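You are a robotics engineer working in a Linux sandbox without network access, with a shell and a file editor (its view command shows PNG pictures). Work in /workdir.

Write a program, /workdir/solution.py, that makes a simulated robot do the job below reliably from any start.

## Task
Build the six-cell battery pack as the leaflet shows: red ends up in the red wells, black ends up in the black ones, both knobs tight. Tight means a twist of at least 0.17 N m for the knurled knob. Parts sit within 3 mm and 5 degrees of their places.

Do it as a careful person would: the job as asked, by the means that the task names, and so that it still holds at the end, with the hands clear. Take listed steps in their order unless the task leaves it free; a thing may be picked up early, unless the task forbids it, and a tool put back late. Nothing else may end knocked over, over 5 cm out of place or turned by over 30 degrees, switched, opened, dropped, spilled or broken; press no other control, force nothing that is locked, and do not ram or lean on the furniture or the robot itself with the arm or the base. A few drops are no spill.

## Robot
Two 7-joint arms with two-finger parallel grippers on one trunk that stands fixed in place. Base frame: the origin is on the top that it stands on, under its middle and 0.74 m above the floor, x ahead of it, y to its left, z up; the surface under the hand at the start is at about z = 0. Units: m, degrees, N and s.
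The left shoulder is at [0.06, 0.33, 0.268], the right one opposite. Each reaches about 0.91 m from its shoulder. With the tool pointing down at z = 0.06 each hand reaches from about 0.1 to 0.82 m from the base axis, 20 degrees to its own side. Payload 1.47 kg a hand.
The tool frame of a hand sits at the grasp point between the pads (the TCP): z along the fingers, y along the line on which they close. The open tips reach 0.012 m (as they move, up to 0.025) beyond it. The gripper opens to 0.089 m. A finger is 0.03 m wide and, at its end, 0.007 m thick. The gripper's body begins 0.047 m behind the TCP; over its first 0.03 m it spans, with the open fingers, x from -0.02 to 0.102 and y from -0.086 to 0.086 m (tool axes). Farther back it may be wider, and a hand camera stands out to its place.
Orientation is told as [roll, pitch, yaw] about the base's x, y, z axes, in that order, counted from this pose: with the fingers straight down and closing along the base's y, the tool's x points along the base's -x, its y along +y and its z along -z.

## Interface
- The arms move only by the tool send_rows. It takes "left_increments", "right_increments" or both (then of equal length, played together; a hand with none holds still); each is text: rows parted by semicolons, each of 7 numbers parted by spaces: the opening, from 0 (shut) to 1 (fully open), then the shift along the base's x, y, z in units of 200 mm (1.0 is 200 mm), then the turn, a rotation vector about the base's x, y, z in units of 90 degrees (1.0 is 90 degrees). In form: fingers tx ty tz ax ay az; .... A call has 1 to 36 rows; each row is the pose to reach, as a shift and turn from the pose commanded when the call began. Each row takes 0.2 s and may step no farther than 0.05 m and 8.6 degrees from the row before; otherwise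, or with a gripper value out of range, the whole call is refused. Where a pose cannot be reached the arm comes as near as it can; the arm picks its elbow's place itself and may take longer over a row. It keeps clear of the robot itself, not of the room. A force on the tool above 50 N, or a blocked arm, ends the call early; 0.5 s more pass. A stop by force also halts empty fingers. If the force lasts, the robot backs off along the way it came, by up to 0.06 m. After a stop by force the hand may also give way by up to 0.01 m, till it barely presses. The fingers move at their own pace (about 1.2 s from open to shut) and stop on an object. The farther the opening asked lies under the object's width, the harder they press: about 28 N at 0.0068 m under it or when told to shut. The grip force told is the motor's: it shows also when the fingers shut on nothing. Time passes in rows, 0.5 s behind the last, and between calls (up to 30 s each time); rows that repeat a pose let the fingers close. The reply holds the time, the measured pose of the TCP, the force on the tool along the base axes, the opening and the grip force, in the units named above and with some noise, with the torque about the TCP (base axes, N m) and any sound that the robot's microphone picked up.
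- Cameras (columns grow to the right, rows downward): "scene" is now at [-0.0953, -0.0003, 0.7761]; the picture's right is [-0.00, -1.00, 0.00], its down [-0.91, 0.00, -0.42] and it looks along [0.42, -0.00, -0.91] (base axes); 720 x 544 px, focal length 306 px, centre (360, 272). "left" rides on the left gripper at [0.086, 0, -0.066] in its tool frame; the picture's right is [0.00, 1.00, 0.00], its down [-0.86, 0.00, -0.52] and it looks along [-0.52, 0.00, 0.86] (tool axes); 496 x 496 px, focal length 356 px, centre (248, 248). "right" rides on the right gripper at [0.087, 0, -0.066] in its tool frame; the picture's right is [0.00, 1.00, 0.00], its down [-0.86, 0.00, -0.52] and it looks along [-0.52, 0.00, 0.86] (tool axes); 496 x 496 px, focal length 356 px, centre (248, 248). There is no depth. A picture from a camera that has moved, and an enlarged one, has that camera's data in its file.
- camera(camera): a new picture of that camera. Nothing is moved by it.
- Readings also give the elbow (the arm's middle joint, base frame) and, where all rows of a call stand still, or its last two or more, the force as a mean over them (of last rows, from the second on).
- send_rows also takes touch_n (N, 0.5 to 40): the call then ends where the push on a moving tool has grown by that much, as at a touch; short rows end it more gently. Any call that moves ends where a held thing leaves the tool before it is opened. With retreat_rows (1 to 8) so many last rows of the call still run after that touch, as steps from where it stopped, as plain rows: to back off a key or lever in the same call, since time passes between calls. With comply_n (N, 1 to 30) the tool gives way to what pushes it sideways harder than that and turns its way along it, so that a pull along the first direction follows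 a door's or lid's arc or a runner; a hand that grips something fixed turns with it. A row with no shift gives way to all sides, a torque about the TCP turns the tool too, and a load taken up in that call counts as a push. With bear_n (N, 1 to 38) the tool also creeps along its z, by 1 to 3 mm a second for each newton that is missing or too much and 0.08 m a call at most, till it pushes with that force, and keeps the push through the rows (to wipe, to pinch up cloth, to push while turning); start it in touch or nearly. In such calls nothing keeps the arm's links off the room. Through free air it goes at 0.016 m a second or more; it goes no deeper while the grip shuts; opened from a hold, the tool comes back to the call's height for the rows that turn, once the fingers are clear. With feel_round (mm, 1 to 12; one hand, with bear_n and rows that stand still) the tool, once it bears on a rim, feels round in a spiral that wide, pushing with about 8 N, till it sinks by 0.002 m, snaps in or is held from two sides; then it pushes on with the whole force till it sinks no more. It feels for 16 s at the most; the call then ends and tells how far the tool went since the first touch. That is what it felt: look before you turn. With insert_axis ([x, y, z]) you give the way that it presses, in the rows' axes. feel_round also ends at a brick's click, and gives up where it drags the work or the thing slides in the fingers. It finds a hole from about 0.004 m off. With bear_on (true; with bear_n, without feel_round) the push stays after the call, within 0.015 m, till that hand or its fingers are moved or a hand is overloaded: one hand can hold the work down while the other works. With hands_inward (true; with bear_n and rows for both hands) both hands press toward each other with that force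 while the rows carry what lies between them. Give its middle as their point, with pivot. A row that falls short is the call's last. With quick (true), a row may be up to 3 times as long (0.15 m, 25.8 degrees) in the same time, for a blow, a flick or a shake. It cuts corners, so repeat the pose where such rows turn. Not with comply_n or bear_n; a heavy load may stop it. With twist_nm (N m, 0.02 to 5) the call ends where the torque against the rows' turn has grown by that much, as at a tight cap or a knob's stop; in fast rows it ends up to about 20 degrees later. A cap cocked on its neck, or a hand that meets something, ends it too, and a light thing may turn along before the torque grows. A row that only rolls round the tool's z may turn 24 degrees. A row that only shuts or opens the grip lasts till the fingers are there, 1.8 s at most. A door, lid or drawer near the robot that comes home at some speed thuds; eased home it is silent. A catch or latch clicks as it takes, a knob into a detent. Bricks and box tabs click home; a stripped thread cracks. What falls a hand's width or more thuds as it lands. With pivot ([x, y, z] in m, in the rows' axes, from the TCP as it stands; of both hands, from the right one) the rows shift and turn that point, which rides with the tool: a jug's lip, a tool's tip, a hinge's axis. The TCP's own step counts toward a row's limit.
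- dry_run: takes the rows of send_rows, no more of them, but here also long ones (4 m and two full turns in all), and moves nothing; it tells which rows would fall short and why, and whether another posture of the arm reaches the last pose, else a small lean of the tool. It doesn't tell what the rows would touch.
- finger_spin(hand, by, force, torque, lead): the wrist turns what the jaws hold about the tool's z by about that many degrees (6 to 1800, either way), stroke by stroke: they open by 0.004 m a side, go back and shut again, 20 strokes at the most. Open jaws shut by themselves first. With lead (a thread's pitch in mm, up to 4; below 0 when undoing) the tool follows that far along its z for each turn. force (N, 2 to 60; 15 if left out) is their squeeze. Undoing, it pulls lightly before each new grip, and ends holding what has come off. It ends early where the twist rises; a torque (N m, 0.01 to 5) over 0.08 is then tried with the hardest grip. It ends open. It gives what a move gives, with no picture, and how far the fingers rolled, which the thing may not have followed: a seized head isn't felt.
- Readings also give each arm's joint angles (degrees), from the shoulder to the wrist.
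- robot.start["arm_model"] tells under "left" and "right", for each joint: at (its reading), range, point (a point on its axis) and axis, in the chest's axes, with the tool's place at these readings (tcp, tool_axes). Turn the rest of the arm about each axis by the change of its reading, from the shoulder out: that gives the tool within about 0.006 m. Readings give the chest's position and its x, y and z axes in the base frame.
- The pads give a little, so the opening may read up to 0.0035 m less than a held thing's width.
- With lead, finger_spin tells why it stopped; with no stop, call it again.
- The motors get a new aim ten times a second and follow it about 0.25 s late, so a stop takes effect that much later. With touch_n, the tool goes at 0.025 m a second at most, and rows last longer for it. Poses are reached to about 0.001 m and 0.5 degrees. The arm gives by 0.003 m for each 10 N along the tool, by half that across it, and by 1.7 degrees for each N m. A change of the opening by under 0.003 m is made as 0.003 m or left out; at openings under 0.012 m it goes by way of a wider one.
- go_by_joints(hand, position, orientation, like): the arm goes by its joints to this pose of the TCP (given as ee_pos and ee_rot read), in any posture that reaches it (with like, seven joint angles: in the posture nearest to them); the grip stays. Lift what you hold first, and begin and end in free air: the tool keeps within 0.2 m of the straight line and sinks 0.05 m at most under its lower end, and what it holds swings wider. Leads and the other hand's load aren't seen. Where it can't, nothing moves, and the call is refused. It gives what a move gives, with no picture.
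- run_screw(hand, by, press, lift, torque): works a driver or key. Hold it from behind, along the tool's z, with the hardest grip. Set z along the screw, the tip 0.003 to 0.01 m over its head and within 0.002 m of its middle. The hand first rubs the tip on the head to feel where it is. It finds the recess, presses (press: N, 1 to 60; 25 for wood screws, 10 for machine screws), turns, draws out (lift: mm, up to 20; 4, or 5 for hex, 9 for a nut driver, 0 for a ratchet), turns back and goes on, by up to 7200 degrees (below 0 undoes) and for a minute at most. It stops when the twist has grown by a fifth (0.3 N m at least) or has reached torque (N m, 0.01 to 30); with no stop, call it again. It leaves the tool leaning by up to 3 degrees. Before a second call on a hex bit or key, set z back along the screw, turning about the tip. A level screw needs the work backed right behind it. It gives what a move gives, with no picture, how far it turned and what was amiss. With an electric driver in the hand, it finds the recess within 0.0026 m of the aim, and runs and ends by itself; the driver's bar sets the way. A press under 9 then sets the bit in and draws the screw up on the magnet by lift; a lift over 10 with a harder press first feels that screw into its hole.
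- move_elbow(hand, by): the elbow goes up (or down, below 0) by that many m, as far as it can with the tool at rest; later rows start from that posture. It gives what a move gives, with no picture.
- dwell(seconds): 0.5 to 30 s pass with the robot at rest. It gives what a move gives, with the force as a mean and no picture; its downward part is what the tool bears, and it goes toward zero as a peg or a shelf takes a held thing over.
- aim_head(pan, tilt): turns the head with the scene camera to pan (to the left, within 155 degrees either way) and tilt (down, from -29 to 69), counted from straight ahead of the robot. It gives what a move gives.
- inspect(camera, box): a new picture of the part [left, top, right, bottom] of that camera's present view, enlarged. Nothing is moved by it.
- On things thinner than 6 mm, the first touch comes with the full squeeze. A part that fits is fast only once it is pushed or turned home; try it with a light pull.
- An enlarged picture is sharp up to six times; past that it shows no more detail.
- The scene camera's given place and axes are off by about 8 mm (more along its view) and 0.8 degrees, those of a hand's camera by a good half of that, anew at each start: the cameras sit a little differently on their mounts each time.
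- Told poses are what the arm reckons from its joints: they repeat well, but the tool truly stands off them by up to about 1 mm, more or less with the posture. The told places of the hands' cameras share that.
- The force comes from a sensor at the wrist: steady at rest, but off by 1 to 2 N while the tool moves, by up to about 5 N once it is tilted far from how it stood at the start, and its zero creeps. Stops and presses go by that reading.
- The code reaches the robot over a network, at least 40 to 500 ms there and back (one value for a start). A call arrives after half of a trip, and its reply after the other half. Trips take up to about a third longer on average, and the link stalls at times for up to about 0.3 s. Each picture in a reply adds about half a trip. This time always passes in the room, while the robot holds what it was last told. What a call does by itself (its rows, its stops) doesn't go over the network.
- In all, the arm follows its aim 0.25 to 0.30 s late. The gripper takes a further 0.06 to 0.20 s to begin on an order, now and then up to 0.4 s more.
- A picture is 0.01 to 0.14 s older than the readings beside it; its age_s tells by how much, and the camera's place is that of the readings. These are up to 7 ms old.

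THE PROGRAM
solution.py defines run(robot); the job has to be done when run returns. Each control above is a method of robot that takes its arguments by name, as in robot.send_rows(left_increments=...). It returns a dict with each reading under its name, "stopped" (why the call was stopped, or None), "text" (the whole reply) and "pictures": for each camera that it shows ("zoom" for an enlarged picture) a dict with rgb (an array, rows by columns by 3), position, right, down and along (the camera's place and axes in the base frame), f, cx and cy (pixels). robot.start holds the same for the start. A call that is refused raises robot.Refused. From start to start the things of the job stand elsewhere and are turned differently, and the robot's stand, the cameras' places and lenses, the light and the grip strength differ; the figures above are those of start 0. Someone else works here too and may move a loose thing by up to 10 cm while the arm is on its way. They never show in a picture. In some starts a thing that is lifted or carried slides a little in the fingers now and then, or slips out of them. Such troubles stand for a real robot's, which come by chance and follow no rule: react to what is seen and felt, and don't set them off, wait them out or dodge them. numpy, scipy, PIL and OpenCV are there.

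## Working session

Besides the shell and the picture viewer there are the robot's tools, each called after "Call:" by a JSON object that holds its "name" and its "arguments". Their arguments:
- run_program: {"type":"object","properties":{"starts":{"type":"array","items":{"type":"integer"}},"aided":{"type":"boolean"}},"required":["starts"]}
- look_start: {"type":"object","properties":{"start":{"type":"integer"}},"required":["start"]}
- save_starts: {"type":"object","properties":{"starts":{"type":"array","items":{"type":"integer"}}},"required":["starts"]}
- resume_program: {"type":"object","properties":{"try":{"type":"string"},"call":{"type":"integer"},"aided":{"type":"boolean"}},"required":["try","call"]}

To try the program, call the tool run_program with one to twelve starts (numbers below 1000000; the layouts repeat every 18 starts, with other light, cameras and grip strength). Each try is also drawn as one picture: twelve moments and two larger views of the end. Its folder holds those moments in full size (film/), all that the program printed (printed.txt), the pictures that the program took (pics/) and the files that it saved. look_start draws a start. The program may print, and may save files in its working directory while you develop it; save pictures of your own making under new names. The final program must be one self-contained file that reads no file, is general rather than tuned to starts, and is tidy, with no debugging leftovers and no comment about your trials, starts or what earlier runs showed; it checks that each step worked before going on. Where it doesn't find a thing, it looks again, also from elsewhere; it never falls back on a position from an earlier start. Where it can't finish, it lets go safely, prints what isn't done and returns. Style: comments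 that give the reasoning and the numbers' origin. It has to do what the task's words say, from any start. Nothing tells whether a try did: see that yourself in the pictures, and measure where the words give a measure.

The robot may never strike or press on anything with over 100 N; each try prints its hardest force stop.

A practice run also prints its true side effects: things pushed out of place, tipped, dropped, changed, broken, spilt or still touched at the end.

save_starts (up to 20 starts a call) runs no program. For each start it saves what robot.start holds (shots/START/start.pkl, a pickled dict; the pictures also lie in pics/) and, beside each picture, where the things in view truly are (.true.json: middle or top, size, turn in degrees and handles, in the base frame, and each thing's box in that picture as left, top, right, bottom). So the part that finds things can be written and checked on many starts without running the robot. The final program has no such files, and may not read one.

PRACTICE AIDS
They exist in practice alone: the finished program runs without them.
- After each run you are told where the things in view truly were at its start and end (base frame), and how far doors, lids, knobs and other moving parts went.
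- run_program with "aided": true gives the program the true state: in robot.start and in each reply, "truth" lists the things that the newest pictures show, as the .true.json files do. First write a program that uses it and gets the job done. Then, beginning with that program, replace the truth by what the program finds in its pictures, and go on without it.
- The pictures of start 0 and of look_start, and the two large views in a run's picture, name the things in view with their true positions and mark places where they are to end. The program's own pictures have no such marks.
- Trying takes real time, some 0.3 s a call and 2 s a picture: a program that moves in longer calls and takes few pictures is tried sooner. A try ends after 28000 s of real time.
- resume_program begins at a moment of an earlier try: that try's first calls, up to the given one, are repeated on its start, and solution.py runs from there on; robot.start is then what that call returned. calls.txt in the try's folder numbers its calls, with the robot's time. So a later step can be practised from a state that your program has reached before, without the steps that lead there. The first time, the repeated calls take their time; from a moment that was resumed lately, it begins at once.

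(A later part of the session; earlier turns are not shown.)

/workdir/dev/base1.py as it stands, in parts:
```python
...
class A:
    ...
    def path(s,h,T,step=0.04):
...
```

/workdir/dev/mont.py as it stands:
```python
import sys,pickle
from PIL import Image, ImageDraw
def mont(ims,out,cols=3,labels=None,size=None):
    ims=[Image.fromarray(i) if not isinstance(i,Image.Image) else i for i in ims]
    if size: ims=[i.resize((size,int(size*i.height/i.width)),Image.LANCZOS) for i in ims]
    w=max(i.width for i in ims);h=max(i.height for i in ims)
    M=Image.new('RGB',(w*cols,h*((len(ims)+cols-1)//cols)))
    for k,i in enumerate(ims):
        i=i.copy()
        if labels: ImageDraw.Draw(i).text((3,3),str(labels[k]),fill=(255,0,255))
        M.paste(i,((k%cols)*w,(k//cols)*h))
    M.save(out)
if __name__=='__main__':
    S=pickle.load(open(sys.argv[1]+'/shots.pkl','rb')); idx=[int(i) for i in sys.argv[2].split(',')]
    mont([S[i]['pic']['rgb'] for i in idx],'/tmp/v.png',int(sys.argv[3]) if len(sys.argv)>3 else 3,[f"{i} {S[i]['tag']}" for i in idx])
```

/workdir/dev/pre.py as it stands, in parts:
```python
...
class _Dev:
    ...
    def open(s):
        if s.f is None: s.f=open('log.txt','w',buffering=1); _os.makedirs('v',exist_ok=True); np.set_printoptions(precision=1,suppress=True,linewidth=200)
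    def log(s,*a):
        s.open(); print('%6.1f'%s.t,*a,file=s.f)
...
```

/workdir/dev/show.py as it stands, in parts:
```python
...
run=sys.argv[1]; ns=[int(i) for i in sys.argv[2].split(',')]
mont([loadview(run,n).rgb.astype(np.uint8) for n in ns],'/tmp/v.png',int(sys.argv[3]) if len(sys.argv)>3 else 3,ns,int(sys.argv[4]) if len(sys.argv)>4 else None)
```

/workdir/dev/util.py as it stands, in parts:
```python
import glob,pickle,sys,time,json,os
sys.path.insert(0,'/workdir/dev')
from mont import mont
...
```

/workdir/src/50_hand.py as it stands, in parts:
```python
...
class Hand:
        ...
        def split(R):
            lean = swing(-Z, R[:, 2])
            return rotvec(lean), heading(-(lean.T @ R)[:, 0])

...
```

Call:
{"name": "run_program", "arguments": {"starts": [1,2,3,4,7,9,10,11,12,13,15,17], "aided": true}}

```text
start 1: the program ran to its end; ended at 108 s after 50 calls; force stops 0; side effects: none; picture: runs/008_start1/film.png
truly, at the start (base frame, m): round cell middle [0.264, 0.067, 0.047], turned 94.0 degrees; round cell middle [0.332, 0.264, 0.016], turned 10.0 degrees; round cell middle [0.335, 0.065, 0.047], turned 10.0 degrees; round cell middle [0.405, 0.16, 0.047], turned 60.0 degrees; round cell middle [0.405, 0.1, 0.047], turned 110.0 degrees; round cell middle [0.406, -0.03, 0.047], turned -166.0 degrees; cell grid middle [0.411, -0.155, 0.019], turned 105.0 degrees; contact bridge middle [0.257, -0.385, 0.018], turned -63.0 degrees; contact bridge middle [0.373, -0.35, 0.018], turned -12.0 degrees; contact bridge middle [0.219, -0.219, 0.013], turned 153.0 degrees; pack cover middle [0.3, -0.23, 0.025], turned -90.0 degrees; knurled knob middle [0.251, 0.194, 0.019], turned 38.0 degrees; knurled knob middle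 [0.239, -0.079, 0.019], turned 80.0 degrees; pack leaflet middle [0.599, -0.132, 0.133], turned -93.0 degrees; cell carrier middle [0.32, -0.073, 0.063], turned -90.0 degrees; pack kit board middle [0.35, -0.08, 0.017], turned -90.0 degrees
truly, at the end (base frame, m): round cell middle [0.264, 0.067, 0.047], turned 94.0 degrees; round cell middle [0.332, 0.264, 0.016], turned 10.0 degrees; round cell middle [0.335, 0.065, 0.047], turned 10.0 degrees; round cell middle [0.405, 0.16, 0.047], turned 60.0 degrees; round cell middle [0.405, 0.1, 0.047], turned 110.0 degrees; round cell middle [0.406, -0.03, 0.047], turned -166.0 degrees; cell grid middle [0.411, -0.155, 0.019], turned 105.0 degrees; contact bridge middle [0.257, -0.385, 0.018], turned -63.0 degrees; contact bridge middle [0.373, -0.35, 0.018], turned -12.0 degrees; contact bridge middle [0.219, -0.219, 0.013], turned 153.0 degrees; pack cover middle [0.3, -0.23, 0.025], turned -90.0 degrees; knurled knob middle [0.251, 0.194, 0.019], turned 38.0 degrees; knurled knob middle [0.239, -0.079, 0.019], turned 80.0 degrees; ball bearing middle [0.295, -0.605, 0.023], turned -90.0 degrees; wound stator middle [0.381, -0.631, 0.025], turned -55.0 degrees; blue plug middle [0.412, 0.598, 0.008], turned -180.0 degrees

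start 2: the program ran to its end; ended at 121 s after 68 calls; force stops 0; side effects: none; picture: runs/008_start2/film.png
truly, at the start (base frame, m): round cell middle [0.26, 0.267, 0.047], turned -60.0 degrees; round cell middle [0.14, 0.161, 0.01], turned -92.0 degrees; round cell middle [0.285, 0.115, 0.047], turned 10.0 degrees; round cell middle [0.355, 0.21, 0.047], turned 60.0 degrees; round cell middle [0.355, 0.15, 0.047], turned 110.0 degrees; round cell middle [0.394, 0.134, 0.047], turned 103.0 degrees; cell grid middle [0.355, -0.18, 0.019], turned -90.0 degrees; contact bridge middle [0.171, -0.124, 0.014], turned 136.0 degrees; contact bridge middle [0.308, -0.344, 0.016], turned 18.0 degrees; contact bridge middle [0.362, -0.277, 0.018], turned -121.0 degrees; pack cover middle [0.25, -0.18, 0.025], turned -90.0 degrees; knurled knob middle [0.211, 0.293, 0.012], turned -166.0 degrees; knurled knob middle [0.209, -0.007, 0.019], turned 110.0 degrees; pack leaflet middle [0.56, -0.096, 0.133], turned -88.0 degrees; cell carrier middle [0.27, -0.023, 0.063], turned -90.0 degrees; pack kit board middle [0.3, -0.03, 0.017], turned -90.0 degrees
truly, at the end (base frame, m): round cell middle [0.26, 0.267, 0.047], turned -60.0 degrees; round cell middle [0.14, 0.161, 0.01], turned -92.0 degrees; round cell middle [0.285, 0.115, 0.047], turned 10.0 degrees; round cell middle [0.355, 0.21, 0.047], turned 60.0 degrees; round cell middle [0.355, 0.15, 0.047], turned 110.0 degrees; round cell middle [0.394, 0.134, 0.047], turned 103.0 degrees; cell grid middle [0.355, -0.18, 0.019], turned -90.0 degrees; contact bridge middle [0.171, -0.124, 0.014], turned 136.0 degrees; contact bridge middle [0.308, -0.344, 0.016], turned 18.0 degrees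; contact bridge middle [0.362, -0.277, 0.018], turned -121.0 degrees; pack cover middle [0.25, -0.18, 0.025], turned -90.0 degrees; knurled knob middle [0.211, 0.293, 0.012], turned -166.0 degrees; knurled knob middle [0.209, -0.007, 0.019], turned 110.0 degrees; ball bearing middle [0.245, -0.555, 0.023], turned -90.0 degrees; wound stator middle [0.331, -0.581, 0.025], turned -55.0 degrees; stator parts board middle [0.3, -0.61, 0.017], turned -90.0 degrees

start 3: the program ran to its end; ended at 113 s after 62 calls; force stops 0; side effects: none; picture: runs/008_start3/film.png
truly, at the start (base frame, m): round cell middle [0.399, 0.311, 0.047], turned -8.0 degrees; round cell middle [0.137, 0.232, 0.01], turned -94.0 degrees; round cell middle [0.285, 0.165, 0.047], turned 10.0 degrees; round cell middle [0.355, 0.26, 0.047], turned 60.0 degrees; round cell middle [0.355, 0.2, 0.047], turned 110.0 degrees; round cell middle [0.356, -0.035, 0.047], turned 13.0 degrees; cell grid middle [0.355, -0.13, 0.019], turned -90.0 degrees; contact bridge middle [0.19, -0.219, 0.018], turned -123.0 degrees; contact bridge middle [0.166, -0.114, 0.006], turned 1.0 degrees; contact bridge middle [0.179, -0.026, 0.016], turned 82.0 degrees; pack cover middle [0.25, -0.13, 0.025], turned -90.0 degrees; knurled knob middle [0.29, 0.119, 0.019], turned -122.0 degrees; knurled knob middle [0.212, 0.023, 0.019], turned 149.0 degrees; pack leaflet middle [0.538, 0.064, 0.133], turned -91.0 degrees; pack kit board middle [0.3, 0.02, 0.017], turned -90.0 degrees; cell carrier middle [0.27, 0.027, 0.063], turned -90.0 degrees
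truly, at the end (base frame, m): round cell middle [0.399, 0.311, 0.047], turned -8.0 degrees; round cell middle [0.137, 0.232, 0.01], turned -94.0 degrees; round cell middle [0.285, 0.165, 0.047], turned 10.0 degrees; round cell middle [0.355, 0.26, 0.047], turned 60.0 degrees; round cell middle [0.355, 0.2, 0.047], turned 110.0 degrees; round cell middle [0.356, -0.035, 0.047], turned 13.0 degrees; cell grid middle [0.355, -0.13, 0.019], turned -90.0 degrees; contact bridge middle [0.19, -0.219, 0.018], turned -123.0 degrees; contact bridge middle [0.166, -0.114, 0.006], turned 1.0 degrees; contact bridge middle [0.179, -0.026, 0.016], turned 82.0 degrees; pack cover middle [0.25, -0.13, 0.025], turned -90.0 degrees; knurled knob middle [0.29, 0.119, 0.019], turned -122.0 degrees; knurled knob middle [0.212, 0.023, 0.019], turned 149.0 degrees; ball bearing middle [0.245, -0.505, 0.023], turned -90.0 degrees; wound stator middle [0.331, -0.531, 0.025], turned -55.0 degrees; stator parts board middle [0.3, -0.56, 0.017], turned -90.0 degrees

start 4: the program ran to its end; ended at 97 s after 54 calls; force stops 0; side effects: none; picture: runs/008_start4/film.png
truly, at the start (base frame, m): round cell middle [0.195, 0.33, 0.01], turned 90.0 degrees; round cell middle [0.302, 0.326, 0.047], turned 30.0 degrees; round cell middle [0.335, 0.165, 0.047], turned 10.0 degrees; round cell middle [0.405, 0.26, 0.047], turned 60.0 degrees; round cell middle [0.405, 0.2, 0.047], turned 110.0 degrees; round cell middle [0.427, 0.105, 0.047], turned 85.0 degrees; cell grid middle [0.405, -0.13, 0.019], turned -90.0 degrees; contact bridge middle [0.277, -0.227, 0.018], turned 6.0 degrees; contact bridge middle [0.236, -0.006, 0.018], turned -87.0 degrees; contact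 bridge middle [0.334, -0.302, 0.011], turned -100.0 degrees; pack cover middle [0.3, -0.13, 0.025], turned -90.0 degrees; knurled knob middle [0.266, 0.156, 0.019], turned -98.0 degrees; knurled knob middle [0.336, 0.125, 0.019], turned 80.0 degrees; pack leaflet middle [0.611, -0.001, 0.133], turned -89.0 degrees; cell carrier middle [0.32, 0.027, 0.063], turned -90.0 degrees; pack kit board middle [0.35, 0.02, 0.017], turned -90.0 degrees
truly, at the end (base frame, m): round cell middle [0.195, 0.33, 0.01], turned 90.0 degrees; round cell middle [0.302, 0.326, 0.047], turned 30.0 degrees; round cell middle [0.335, 0.165, 0.047], turned 10.0 degrees; round cell middle [0.405, 0.26, 0.047], turned 60.0 degrees; round cell middle [0.405, 0.2, 0.047], turned 110.0 degrees; round cell middle [0.427, 0.105, 0.047], turned 85.0 degrees; cell grid middle [0.405, -0.13, 0.019], turned -90.0 degrees; contact bridge middle [0.277, -0.227, 0.018], turned 6.0 degrees; contact bridge middle [0.236, -0.006, 0.018], turned -87.0 degrees; contact bridge middle [0.334, -0.302, 0.011], turned -100.0 degrees; pack cover middle [0.3, -0.13, 0.025], turned -90.0 degrees; knurled knob middle [0.266, 0.156, 0.019], turned -98.0 degrees; knurled knob middle [0.336, 0.125, 0.019], turned 80.0 degrees; ball bearing middle [0.295, -0.505, 0.023], turned -90.0 degrees; wound stator middle [0.381, -0.531, 0.025], turned -55.0 degrees; ball bearing middle [0.295, -0.61, 0.023], turned -90.0 degrees

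start 7: the program ran to its end; ended at 115 s after 52 calls; force stops 0; side effects: none; picture: runs/008_start7/film.png
truly, at the start (base frame, m): round cell middle [0.256, 0.181, 0.047], turned 35.0 degrees; round cell middle [0.189, 0.315, 0.01], turned 0.0 degrees; round cell middle [0.285, 0.115, 0.047], turned 10.0 degrees; round cell middle [0.355, 0.21, 0.047], turned 60.0 degrees; round cell middle [0.355, 0.15, 0.047], turned 110.0 degrees; round cell middle [0.377, -0.01, 0.047], turned 138.0 degrees; cell grid middle [0.38, -0.182, 0.019], turned -85.0 degrees; contact bridge middle [0.165, -0.16, 0.011], turned -6.0 degrees; contact bridge middle [0.239, -0.297, 0.018], turned -39.0 degrees; contact bridge middle [0.393, -0.304, 0.018], turned -19.0 degrees; pack cover middle [0.25, -0.18, 0.025], turned -90.0 degrees; knurled knob middle [0.14, 0.232, 0.007], turned -110.0 degrees; knurled knob middle [0.247, 0.102, 0.019], turned 6.0 degrees; pack leaflet middle [0.553, 0.006, 0.133], turned -93.0 degrees; pack kit board middle [0.3, -0.03, 0.017], turned -90.0 degrees; cell carrier middle [0.27, -0.023, 0.063], turned -90.0 degrees
truly, at the end (base frame, m): round cell middle [0.256, 0.181, 0.047], turned 35.0 degrees; round cell middle [0.189, 0.315, 0.01], turned 0.0 degrees; round cell middle [0.285, 0.115, 0.047], turned 10.0 degrees; round cell middle [0.355, 0.21, 0.047], turned 60.0 degrees; round cell middle [0.355, 0.15, 0.047], turned 110.0 degrees; round cell middle [0.377, -0.01, 0.047], turned 138.0 degrees; cell grid middle [0.38, -0.182, 0.019], turned -85.0 degrees; contact bridge middle [0.165, -0.16, 0.011], turned -6.0 degrees; contact bridge middle [0.239, -0.297, 0.018], turned -39.0 degrees; contact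 bridge middle [0.393, -0.304, 0.018], turned -19.0 degrees; pack cover middle [0.25, -0.18, 0.025], turned -90.0 degrees; knurled knob middle [0.14, 0.232, 0.007], turned -110.0 degrees; knurled knob middle [0.247, 0.102, 0.019], turned 6.0 degrees; ball bearing middle [0.245, -0.555, 0.023], turned -90.0 degrees; wound stator middle [0.331, -0.581, 0.025], turned -55.0 degrees; stator parts board middle [0.3, -0.61, 0.017], turned -90.0 degrees

start 9: the program crashed; ended at 114 s after 58 calls; force stops 0; side effects: none; picture: runs/008_start9/film.png
truly, at the start (base frame, m): round cell middle [0.448, 0.292, 0.047], turned 144.0 degrees; round cell middle [0.255, 0.096, 0.047], turned 55.0 degrees; round cell middle [0.335, 0.165, 0.047], turned 10.0 degrees; round cell middle [0.405, 0.26, 0.047], turned 60.0 degrees; round cell middle [0.405, 0.2, 0.047], turned 110.0 degrees; round cell middle [0.446, 0.02, 0.047], turned 40.0 degrees; cell grid middle [0.405, -0.13, 0.019], turned -90.0 degrees; contact bridge middle [0.278, -0.295, 0.016], turned -5.0 degrees; contact bridge middle [0.328, -0.237, 0.018], turned -31.0 degrees; contact bridge middle [0.451, -0.304, 0.011], turned 75.0 degrees; pack cover middle [0.3, -0.13, 0.025], turned -90.0 degrees; knurled knob middle [0.347, 0.125, 0.019], turned 162.0 degrees; knurled knob middle [0.222, -0.043, 0.013], turned -159.0 degrees; pack leaflet middle [0.598, 0.013, 0.133], turned -91.0 degrees; cell carrier middle [0.32, 0.027, 0.063], turned -90.0 degrees; pack kit board middle [0.35, 0.02, 0.017], turned -90.0 degrees
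truly, at the end (base frame, m): round cell middle [0.448, 0.292, 0.047], turned 144.0 degrees; round cell middle [0.255, 0.096, 0.047], turned 55.0 degrees; round cell middle [0.335, 0.165, 0.047], turned 10.0 degrees; round cell middle [0.405, 0.26, 0.047], turned 60.0 degrees; round cell middle [0.405, 0.2, 0.047], turned 110.0 degrees; round cell middle [0.446, 0.02, 0.047], turned 40.0 degrees; cell grid middle [0.405, -0.13, 0.019], turned -90.0 degrees; contact bridge middle [0.278, -0.295, 0.016], turned -5.0 degrees; contact bridge middle [0.328, -0.237, 0.018], turned -31.0 degrees; contact bridge middle [0.451, -0.304, 0.011], turned 75.0 degrees; pack cover middle [0.3, -0.13, 0.025], turned -90.0 degrees; knurled knob middle [0.347, 0.125, 0.019], turned 162.0 degrees; knurled knob middle [0.222, -0.043, 0.013], turned -159.0 degrees; ball bearing middle [0.295, -0.505, 0.023], turned -90.0 degrees; wound stator middle [0.381, -0.531, 0.025], turned -55.0 degrees; ball bearing middle [0.295, -0.61, 0.023], turned -90.0 degrees
Traceback (most recent call last):
  File "solution.py", line 1041, in run
    for h in st.hands: st.park(h)
                       ~~~~~~~^^^
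  File "solution.py", line 855, in park
    self.travel(hand, hand.rest)
    ~~~~~~~~~~~^^^^^^^^^^^^^^^^^
  File "solution.py", line 877, in travel
    stop = hand.play(itertools.chain(*hand.route(start, joints, goal, height)))
  File "solution.py", line 611, in play
    raise Trouble(f"the {self.side} arm fell short of a pose")
<run_path>.Trouble: the left arm fell short of a pose

start 10: the program ran to its end; ended at 101 s after 58 calls; force stops 0; side effects: none; picture: runs/008_start10/film.png
truly, at the start (base frame, m): round cell middle [0.24, 0.316, 0.047], turned -133.0 degrees; round cell middle [0.269, 0.121, 0.047], turned 42.0 degrees; round cell middle [0.335, 0.165, 0.047], turned 10.0 degrees; round cell middle [0.405, 0.26, 0.047], turned 60.0 degrees; round cell middle [0.405, 0.2, 0.047], turned 110.0 degrees; round cell middle [0.38, 0.006, 0.047], turned -116.0 degrees; cell grid middle [0.405, -0.13, 0.019], turned -90.0 degrees; contact bridge middle [0.256, -0.017, 0.018], turned -48.0 degrees; contact bridge middle [0.212, -0.213, 0.011], turned 177.0 degrees; contact bridge middle [0.356, -0.253, 0.018], turned 80.0 degrees; pack cover middle [0.3, -0.13, 0.025], turned -90.0 degrees; knurled knob middle [0.223, 0.229, 0.014], turned -142.0 degrees; knurled knob middle [0.427, 0.313, 0.019], turned 76.0 degrees; pack leaflet middle [0.598, 0.029, 0.133], turned -89.0 degrees; cell carrier middle [0.32, 0.027, 0.063], turned -90.0 degrees; pack kit board middle [0.35, 0.02, 0.017], turned -90.0 degrees
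truly, at the end (base frame, m): round cell middle [0.24, 0.316, 0.047], turned -133.0 degrees; round cell middle [0.269, 0.121, 0.047], turned 42.0 degrees; round cell middle [0.335, 0.165, 0.047], turned 10.0 degrees; round cell middle [0.405, 0.26, 0.047], turned 60.0 degrees; round cell middle [0.405, 0.2, 0.047], turned 110.0 degrees; round cell middle [0.38, 0.006, 0.047], turned -116.0 degrees; cell grid middle [0.405, -0.13, 0.019], turned -90.0 degrees; contact bridge middle [0.256, -0.017, 0.018], turned -48.0 degrees; contact bridge middle [0.212, -0.213, 0.011], turned 177.0 degrees; contact bridge middle [0.356, -0.253, 0.018], turned 80.0 degrees; pack cover middle [0.3, -0.13, 0.025], turned -90.0 degrees; knurled knob middle [0.223, 0.229, 0.014], turned -142.0 degrees; knurled knob middle [0.427, 0.313, 0.019], turned 76.0 degrees; ball bearing middle [0.295, -0.505, 0.023], turned -90.0 degrees; wound stator middle [0.381, -0.531, 0.025], turned -55.0 degrees; ball bearing middle [0.295, -0.61, 0.023], turned -90.0 degrees

start 11: the program crashed; ended at 73 s after 42 calls; force stops 0; side effects: none; picture: runs/008_start11/film.png
truly, at the start (base frame, m): round cell middle [0.206, 0.372, 0.011], turned 38.0 degrees; round cell middle [0.242, 0.032, 0.047], turned 111.0 degrees; round cell middle [0.335, 0.165, 0.047], turned 10.0 degrees; round cell middle [0.405, 0.26, 0.047], turned 60.0 degrees; round cell middle [0.405, 0.2, 0.047], turned 110.0 degrees; round cell middle [0.421, 0.036, 0.047], turned 79.0 degrees; cell grid middle [0.42, -0.157, 0.019], turned 93.0 degrees; contact bridge middle [0.225, -0.14, 0.016], turned -113.0 degrees; contact bridge middle [0.33, -0.229, 0.018], turned 16.0 degrees; contact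 bridge middle [0.378, -0.282, 0.018], turned 4.0 degrees; pack cover middle [0.3, -0.13, 0.025], turned -90.0 degrees; knurled knob middle [0.316, 0.116, 0.019], turned -103.0 degrees; knurled knob middle [0.222, 0.242, 0.013], turned 111.0 degrees; cell carrier middle [0.32, 0.027, 0.063], turned -90.0 degrees; pack leaflet middle [0.608, 0.009, 0.133], turned -88.0 degrees; pack kit board middle [0.35, 0.02, 0.017], turned -90.0 degrees
truly, at the end (base frame, m): round cell middle [0.206, 0.372, 0.011], turned 38.0 degrees; round cell middle [0.242, 0.032, 0.047], turned 111.0 degrees; round cell middle [0.335, 0.165, 0.047], turned 10.0 degrees; round cell middle [0.405, 0.26, 0.047], turned 60.0 degrees; round cell middle [0.405, 0.2, 0.047], turned 110.0 degrees; round cell middle [0.421, 0.036, 0.047], turned 79.0 degrees; cell grid middle [0.42, -0.157, 0.019], turned 93.0 degrees; contact bridge middle [0.225, -0.14, 0.016], turned -113.0 degrees; pack cover middle [0.3, -0.13, 0.025], turned -90.0 degrees; knurled knob middle [0.316, 0.116, 0.019], turned -103.0 degrees; knurled knob middle [0.222, 0.242, 0.013], turned 111.0 degrees; cell carrier middle [0.32, 0.027, 0.063], turned -90.0 degrees; pack kit board middle [0.35, 0.02, 0.017], turned -90.0 degrees; red plug middle [0.292, 0.709, 0.007], turned 180.0 degrees; blue plug middle [0.412, 0.698, 0.008], turned 180.0 degrees; yellow plug middle [0.332, 0.77, 0.006], turned 180.0 degrees
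Traceback (most recent call last):
  File "solution.py", line 1041, in run
    for h in st.hands: st.park(h)
                       ~~~~~~~^^^
  File "solution.py", line 855, in park
    self.travel(hand, hand.rest)
    ~~~~~~~~~~~^^^^^^^^^^^^^^^^^
  File "solution.py", line 877, in travel
    stop = hand.play(itertools.chain(*hand.route(start, joints, goal, height)))
  File "solution.py", line 611, in play
    raise Trouble(f"the {self.side} arm fell short of a pose")
<run_path>.Trouble: the right arm fell short of a pose

start 12: the program ran to its end; ended at 108 s after 55 calls; force stops 0; side effects: none; picture: runs/008_start12/film.png
truly, at the start (base frame, m): round cell middle [0.241, 0.025, 0.047], turned -103.0 degrees; round cell middle [0.194, 0.107, 0.01], turned -93.0 degrees; round cell middle [0.335, 0.115, 0.047], turned 10.0 degrees; round cell middle [0.405, 0.21, 0.047], turned 60.0 degrees; round cell middle [0.405, 0.15, 0.047], turned 110.0 degrees; round cell middle [0.439, -0.204, 0.047], turned 27.0 degrees; cell grid middle [0.414, -0.017, 0.019], turned 96.0 degrees; contact bridge middle [0.265, -0.355, 0.011], turned 96.0 degrees; contact bridge middle [0.385, -0.321, 0.018], turned 118.0 degrees; contact bridge middle [0.419, -0.261, 0.018], turned -8.0 degrees; pack cover middle [0.3, -0.18, 0.025], turned -90.0 degrees; knurled knob middle [0.279, 0.091, 0.019], turned -115.0 degrees; knurled knob middle [0.265, 0.187, 0.019], turned -74.0 degrees; cell carrier middle [0.32, -0.023, 0.063], turned -90.0 degrees; pack leaflet middle [0.598, 0.044, 0.133], turned -87.0 degrees; pack kit board middle [0.35, -0.03, 0.017], turned -90.0 degrees
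truly, at the end (base frame, m): round cell middle [0.241, 0.025, 0.047], turned -103.0 degrees; round cell middle [0.194, 0.107, 0.01], turned -93.0 degrees; round cell middle [0.335, 0.115, 0.047], turned 10.0 degrees; round cell middle [0.405, 0.21, 0.047], turned 60.0 degrees; round cell middle [0.405, 0.15, 0.047], turned 110.0 degrees; round cell middle [0.439, -0.204, 0.047], turned 27.0 degrees; cell grid middle [0.414, -0.017, 0.019], turned 96.0 degrees; contact bridge middle [0.265, -0.355, 0.011], turned 96.0 degrees; contact bridge middle [0.385, -0.321, 0.018], turned 118.0 degrees; contact bridge middle [0.419, -0.261, 0.018], turned -8.0 degrees; pack cover middle [0.3, -0.18, 0.025], turned -90.0 degrees; knurled knob middle [0.279, 0.091, 0.019], turned -115.0 degrees; knurled knob middle [0.265, 0.187, 0.019], turned -74.0 degrees; ball bearing middle [0.295, -0.555, 0.023], turned -90.0 degrees; wound stator middle [0.381, -0.581, 0.025], turned -55.0 degrees; stator parts board middle [0.35, -0.61, 0.017], turned -90.0 degrees

start 13: the program ran to its end; ended at 108 s after 50 calls; force stops 0; side effects: none; picture: runs/008_start13/film.png
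truly, at the start (base frame, m): round cell middle [0.257, 0.252, 0.047], turned -49.0 degrees; round cell middle [0.241, -0.128, 0.047], turned -74.0 degrees; round cell middle [0.335, 0.115, 0.047], turned 10.0 degrees; round cell middle [0.405, 0.21, 0.047], turned 60.0 degrees; round cell middle [0.405, 0.15, 0.047], turned 110.0 degrees; round cell middle [0.369, -0.241, 0.047], turned 0.0 degrees; cell grid middle [0.412, -0.128, 0.019], turned -59.0 degrees; contact bridge middle [0.272, -0.325, 0.018], turned -58.0 degrees; contact bridge middle [0.247, 0.015, 0.018], turned 15.0 degrees; contact bridge middle [0.437, -0.284, 0.018], turned -21.0 degrees; pack cover middle [0.3, -0.18, 0.025], turned -90.0 degrees; knurled knob middle [0.265, 0.205, 0.019], turned -90.0 degrees; knurled knob middle [0.303, 0.288, 0.013], turned 109.0 degrees; cell carrier middle [0.32, -0.024, 0.063], turned -90.0 degrees; pack leaflet middle [0.612, -0.093, 0.133], turned -88.0 degrees; pack kit board middle [0.35, -0.03, 0.017], turned -90.0 degrees
truly, at the end (base frame, m): round cell middle [0.257, 0.252, 0.047], turned -49.0 degrees; round cell middle [0.241, -0.128, 0.047], turned -74.0 degrees; round cell middle [0.335, 0.115, 0.047], turned 10.0 degrees; round cell middle [0.405, 0.21, 0.047], turned 60.0 degrees; round cell middle [0.405, 0.15, 0.047], turned 110.0 degrees; round cell middle [0.369, -0.241, 0.047], turned 0.0 degrees; cell grid middle [0.412, -0.128, 0.019], turned -59.0 degrees; contact bridge middle [0.272, -0.325, 0.018], turned -58.0 degrees; contact bridge middle [0.247, 0.015, 0.018], turned 15.0 degrees; contact bridge middle [0.437, -0.284, 0.018], turned -21.0 degrees; pack cover middle [0.3, -0.18, 0.025], turned -90.0 degrees; knurled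 knob middle [0.265, 0.205, 0.019], turned -90.0 degrees; knurled knob middle [0.303, 0.288, 0.013], turned 109.0 degrees; ball bearing middle [0.295, -0.555, 0.023], turned -90.0 degrees; wound stator middle [0.381, -0.581, 0.025], turned -55.0 degrees; stator parts board middle [0.35, -0.61, 0.017], turned -90.0 degrees

start 15: the program ran to its end; ended at 115 s after 55 calls; force stops 0; side effects: none; picture: runs/008_start15/film.png
truly, at the start (base frame, m): round cell middle [0.305, 0.24, 0.047], turned 89.0 degrees; round cell middle [0.302, 0.185, 0.047], turned -164.0 degrees; round cell middle [0.335, 0.115, 0.047], turned 10.0 degrees; round cell middle [0.405, 0.21, 0.047], turned 60.0 degrees; round cell middle [0.405, 0.15, 0.047], turned 110.0 degrees; round cell middle [0.431, -0.044, 0.047], turned 100.0 degrees; cell grid middle [0.405, -0.18, 0.019], turned -90.0 degrees; contact bridge middle [0.432, -0.348, 0.014], turned -124.0 degrees; contact bridge middle [0.285, -0.324, 0.018], turned 134.0 degrees; contact bridge middle [0.232, -0.141, 0.018], turned -27.0 degrees; pack cover middle [0.3, -0.18, 0.025], turned -90.0 degrees; knurled knob middle [0.393, 0.296, 0.012], turned -4.0 degrees; knurled knob middle [0.255, -0.058, 0.019], turned 132.0 degrees; cell carrier middle [0.32, -0.023, 0.063], turned -90.0 degrees; pack kit board middle [0.35, -0.03, 0.017], turned -90.0 degrees; pack leaflet middle [0.604, 0.038, 0.133], turned -88.0 degrees
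truly, at the end (base frame, m): round cell middle [0.305, 0.24, 0.047], turned 89.0 degrees; round cell middle [0.302, 0.185, 0.047], turned -164.0 degrees; round cell middle [0.335, 0.115, 0.047], turned 10.0 degrees; round cell middle [0.405, 0.21, 0.047], turned 60.0 degrees; round cell middle [0.405, 0.15, 0.047], turned 110.0 degrees; round cell middle [0.431, -0.044, 0.047], turned 100.0 degrees; cell grid middle [0.405, -0.18, 0.019], turned -90.0 degrees; contact bridge middle [0.432, -0.348, 0.014], turned -124.0 degrees; contact bridge middle [0.285, -0.324, 0.018], turned 134.0 degrees; contact bridge middle [0.232, -0.141, 0.018], turned -27.0 degrees; pack cover middle [0.3, -0.18, 0.025], turned -90.0 degrees; knurled knob middle [0.393, 0.296, 0.012], turned -4.0 degrees; knurled knob middle [0.255, -0.058, 0.019], turned 132.0 degrees; ball bearing middle [0.295, -0.555, 0.023], turned -90.0 degrees; wound stator middle [0.381, -0.581, 0.025], turned -55.0 degrees; stator parts board middle [0.35, -0.61, 0.017], turned -90.0 degrees

start 17: the program ran to its end; ended at 99 s after 50 calls; force stops 0; side effects: none; picture: runs/008_start17/film.png
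truly, at the start (base frame, m): round cell middle [0.301, 0.385, 0.047], turned -174.0 degrees; round cell middle [0.245, 0.224, 0.047], turned -19.0 degrees; round cell middle [0.335, 0.265, 0.047], turned 10.0 degrees; round cell middle [0.405, 0.36, 0.047], turned 60.0 degrees; round cell middle [0.405, 0.3, 0.047], turned 110.0 degrees; round cell middle [0.418, 0.084, 0.047], turned 88.0 degrees; cell grid middle [0.4, -0.068, 0.019], turned -166.0 degrees; contact bridge middle [0.24, 0.017, 0.018], turned -20.0 degrees; contact bridge middle [0.277, -0.141, 0.018], turned 129.0 degrees; contact bridge middle [0.433, -0.156, 0.018], turned 117.0 degrees; pack cover middle [0.3, -0.03, 0.025], turned -90.0 degrees; knurled knob middle [0.284, 0.276, 0.019], turned 69.0 degrees; knurled knob middle [0.407, 0.425, 0.019], turned -3.0 degrees; pack leaflet middle [0.588, 0.151, 0.133], turned -91.0 degrees; pack kit board middle [0.35, 0.12, 0.017], turned -90.0 degrees; cell carrier middle [0.32, 0.127, 0.063], turned -90.0 degrees
truly, at the end (base frame, m): round cell middle [0.301, 0.385, 0.047], turned -174.0 degrees; round cell middle [0.245, 0.224, 0.047], turned -19.0 degrees; round cell middle [0.335, 0.265, 0.047], turned 10.0 degrees; round cell middle [0.405, 0.36, 0.047], turned 60.0 degrees; round cell middle [0.405, 0.3, 0.047], turned 110.0 degrees; round cell middle [0.418, 0.084, 0.047], turned 88.0 degrees; cell grid middle [0.4, -0.068, 0.019], turned -166.0 degrees; contact bridge middle [0.24, 0.017, 0.018], turned -20.0 degrees; contact bridge middle [0.277, -0.141, 0.018], turned 129.0 degrees; contact bridge middle [0.433, -0.156, 0.018], turned 117.0 degrees; pack cover middle [0.3, -0.03, 0.025], turned -90.0 degrees; knurled knob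 middle [0.284, 0.276, 0.019], turned 69.0 degrees; knurled knob middle [0.407, 0.425, 0.019], turned -3.0 degrees; ball bearing middle [0.295, -0.405, 0.023], turned -90.0 degrees; ball bearing middle [0.295, -0.51, 0.023], turned -90.0 degrees; wound stator middle [0.381, -0.431, 0.025], turned -55.0 degrees
```

```bash
cd /workdir && export OMP_NUM_THREADS=1 && grep -h 'TROUBLE\|Error' runs/008*/log.txt runs/008*/printed.txt; grep -h 'mount\|head' runs/008*/log.txt | awk '{printf "%.2f ",$NF}'; echo; grep -h ' q \[' runs/008*/log.txt | sed 's/.* q \[//; s/\].*//' | awk '{a=($3<0?-$3:$3); if(a>60)n++; if(a>m)m=a} END{print "j3>60:",n,"of",NR,"max",m}'
```

```text
  66.9 TROUBLE the right arm fell short of a pose
  68.3 TROUBLE the right arm fell short of a pose
  69.3 TROUBLE the right arm fell short of a pose
  70.2 TROUBLE the right arm fell short of a pose
  71.1 TROUBLE the right arm fell short of a pose
  72.1 TROUBLE the right arm fell short of a pose
  64.3 TROUBLE the right arm fell short of a pose
  76.6 TROUBLE the right arm fell short of a pose
  61.5 TROUBLE the right arm fell short of a pose
  74.4 TROUBLE the right arm fell short of a pose
  72.5 TROUBLE the right arm fell short of a pose
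  73.7 TROUBLE the right arm fell short of a pose
 111.1 TROUBLE the left arm fell short of a pose
 112.7 TROUBLE the left arm fell short of a pose
0.95 0.91 0.88 0.96 0.98 0.89 0.93 0.88 0.84 0.96 0.89 0.90 0.94 0.94 0.91 0.94 0.94 0.86 0.96 0.94 0.90 0.93 0.91 0.90 0.95 0.92 0.87 0.93 0.93 0.90 0.95 0.91 0.90 0.92 0.92 0.86 
j3>60: 32 of 335 max 145
```

```bash
cd /workdir && export OMP_NUM_THREADS=1 && for s in 11 9 13 15 7; do echo "== $s"; grep -m1 -B3 TROUBLE runs/008_start$s/log.txt | grep -v view | sed 's/op .* q / q /' | cut -c1-330; done; echo; grep -A1 'TROUBLE the left' runs/008_start9/log.txt | sed 's/op .* q / q /'| cut -c1-250 | tail -4; grep -B2 'TROUBLE the left' runs/008_start9/log.txt | sed 's/op .* q / q /'| cut -c1-250 | head -3
```

```text
== 11
  64.8 LOOK 35 cell 0.206 0.372 0.011 90
  66.9     .36 r send_rows x24  (233.9 355.2 159.1|y117.3 t180.0)  q [-93 -68 133  30  42  90 -52]  right hand out of reach, approached as far as the arm can: row 6 (row 6: the arm would meet the other arm; short by 0.002 m and 9.0 degrees)
  66.9 TROUBLE the right arm fell short of a pose
== 9
 106.8 LOOK 55 bridge 0.278 -0.295 0.016 30
 111.1     .56 l send_rows x19  (250.2 -333.1 160.3|y-96.6 t179.7)  q [ 64  53  21  52 -17  77 -16]  left hand out of reach, approached as far as the arm can: row 15 (row 15: the arm would meet the other arm; short by 0.001 m and 3.0 degrees)
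 111.1 TROUBLE the left arm fell short of a pose
== 13
== 15
== 7
  72.5     .34 r send_rows x27  (210.7 226.4 171.3|y109.4 t179.9)  q [ 40  30  42  95 -22  64 -20]  right hand out of reach, approached as far as the arm can: row 24 (row 24: the arm would meet the other arm; short by 0.007 m and 1.0 degrees)
  72.5 TROUBLE the right arm fell short of a pose

 111.1 TROUBLE the left arm fell short of a pose
 112.7     .57 l send_rows x28  (252.0 -275.1 170.4|y-89.6 t179.9)  q [ 57  37  22  77 -14  68 -10]  left hand out of reach, approached as far as the arm can: row 3 (row 3: the arm would meet the other arm; short by 0.029 m and 4.0 degrees)
 112.7 TROUBLE the left arm fell short of a pose
 113.7     .58 l send_rows x26  (252.2 -275.1 170.4|y-89.6 t179.9)  q [ 57  37  22  77 -14  68 -10]  left hand out of reach, approached as far as the arm can: row 1 (row 1: the arm would meet the other arm; short by 0.029 m and 4.0 degrees)
 106.8 LOOK 55 bridge 0.278 -0.295 0.016 30
 111.1     .56 l send_rows x19  (250.2 -333.1 160.3|y-96.6 t179.7)  q [ 64  53  21  52 -17  77 -16]  left hand out of reach, approached as far as the arm can: row 15 (row 15: the arm would meet the other arm; short by 0.001 m and 3.0 degrees)
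 111.1 TROUBLE the left arm fell short of a pose
```

```bash
cd /workdir && export OMP_NUM_THREADS=1 && python3 - <<'E'
import sys; sys.path.insert(0,'/workdir/dev')
from util import *
ims=[];L=[]
for s in (1,7,11,15):
    r=f'008_start{s}/..'.replace('/..','')
    ns=[int(l.split()[1][1:]) for l in open(f'runs/{r}/log.txt') if 'view scene' in l][-2:]
    for n in ns:
        d=pickle.load(open(f'runs/{r}/v/{n}.pkl','rb')); ims.append(cv2.imdecode(d['png'],1)[40:500]); L.append(f'{s} {n}')
mont(ims,'/tmp/v.png',2,L,640)
E
```

```text
(no output)
```

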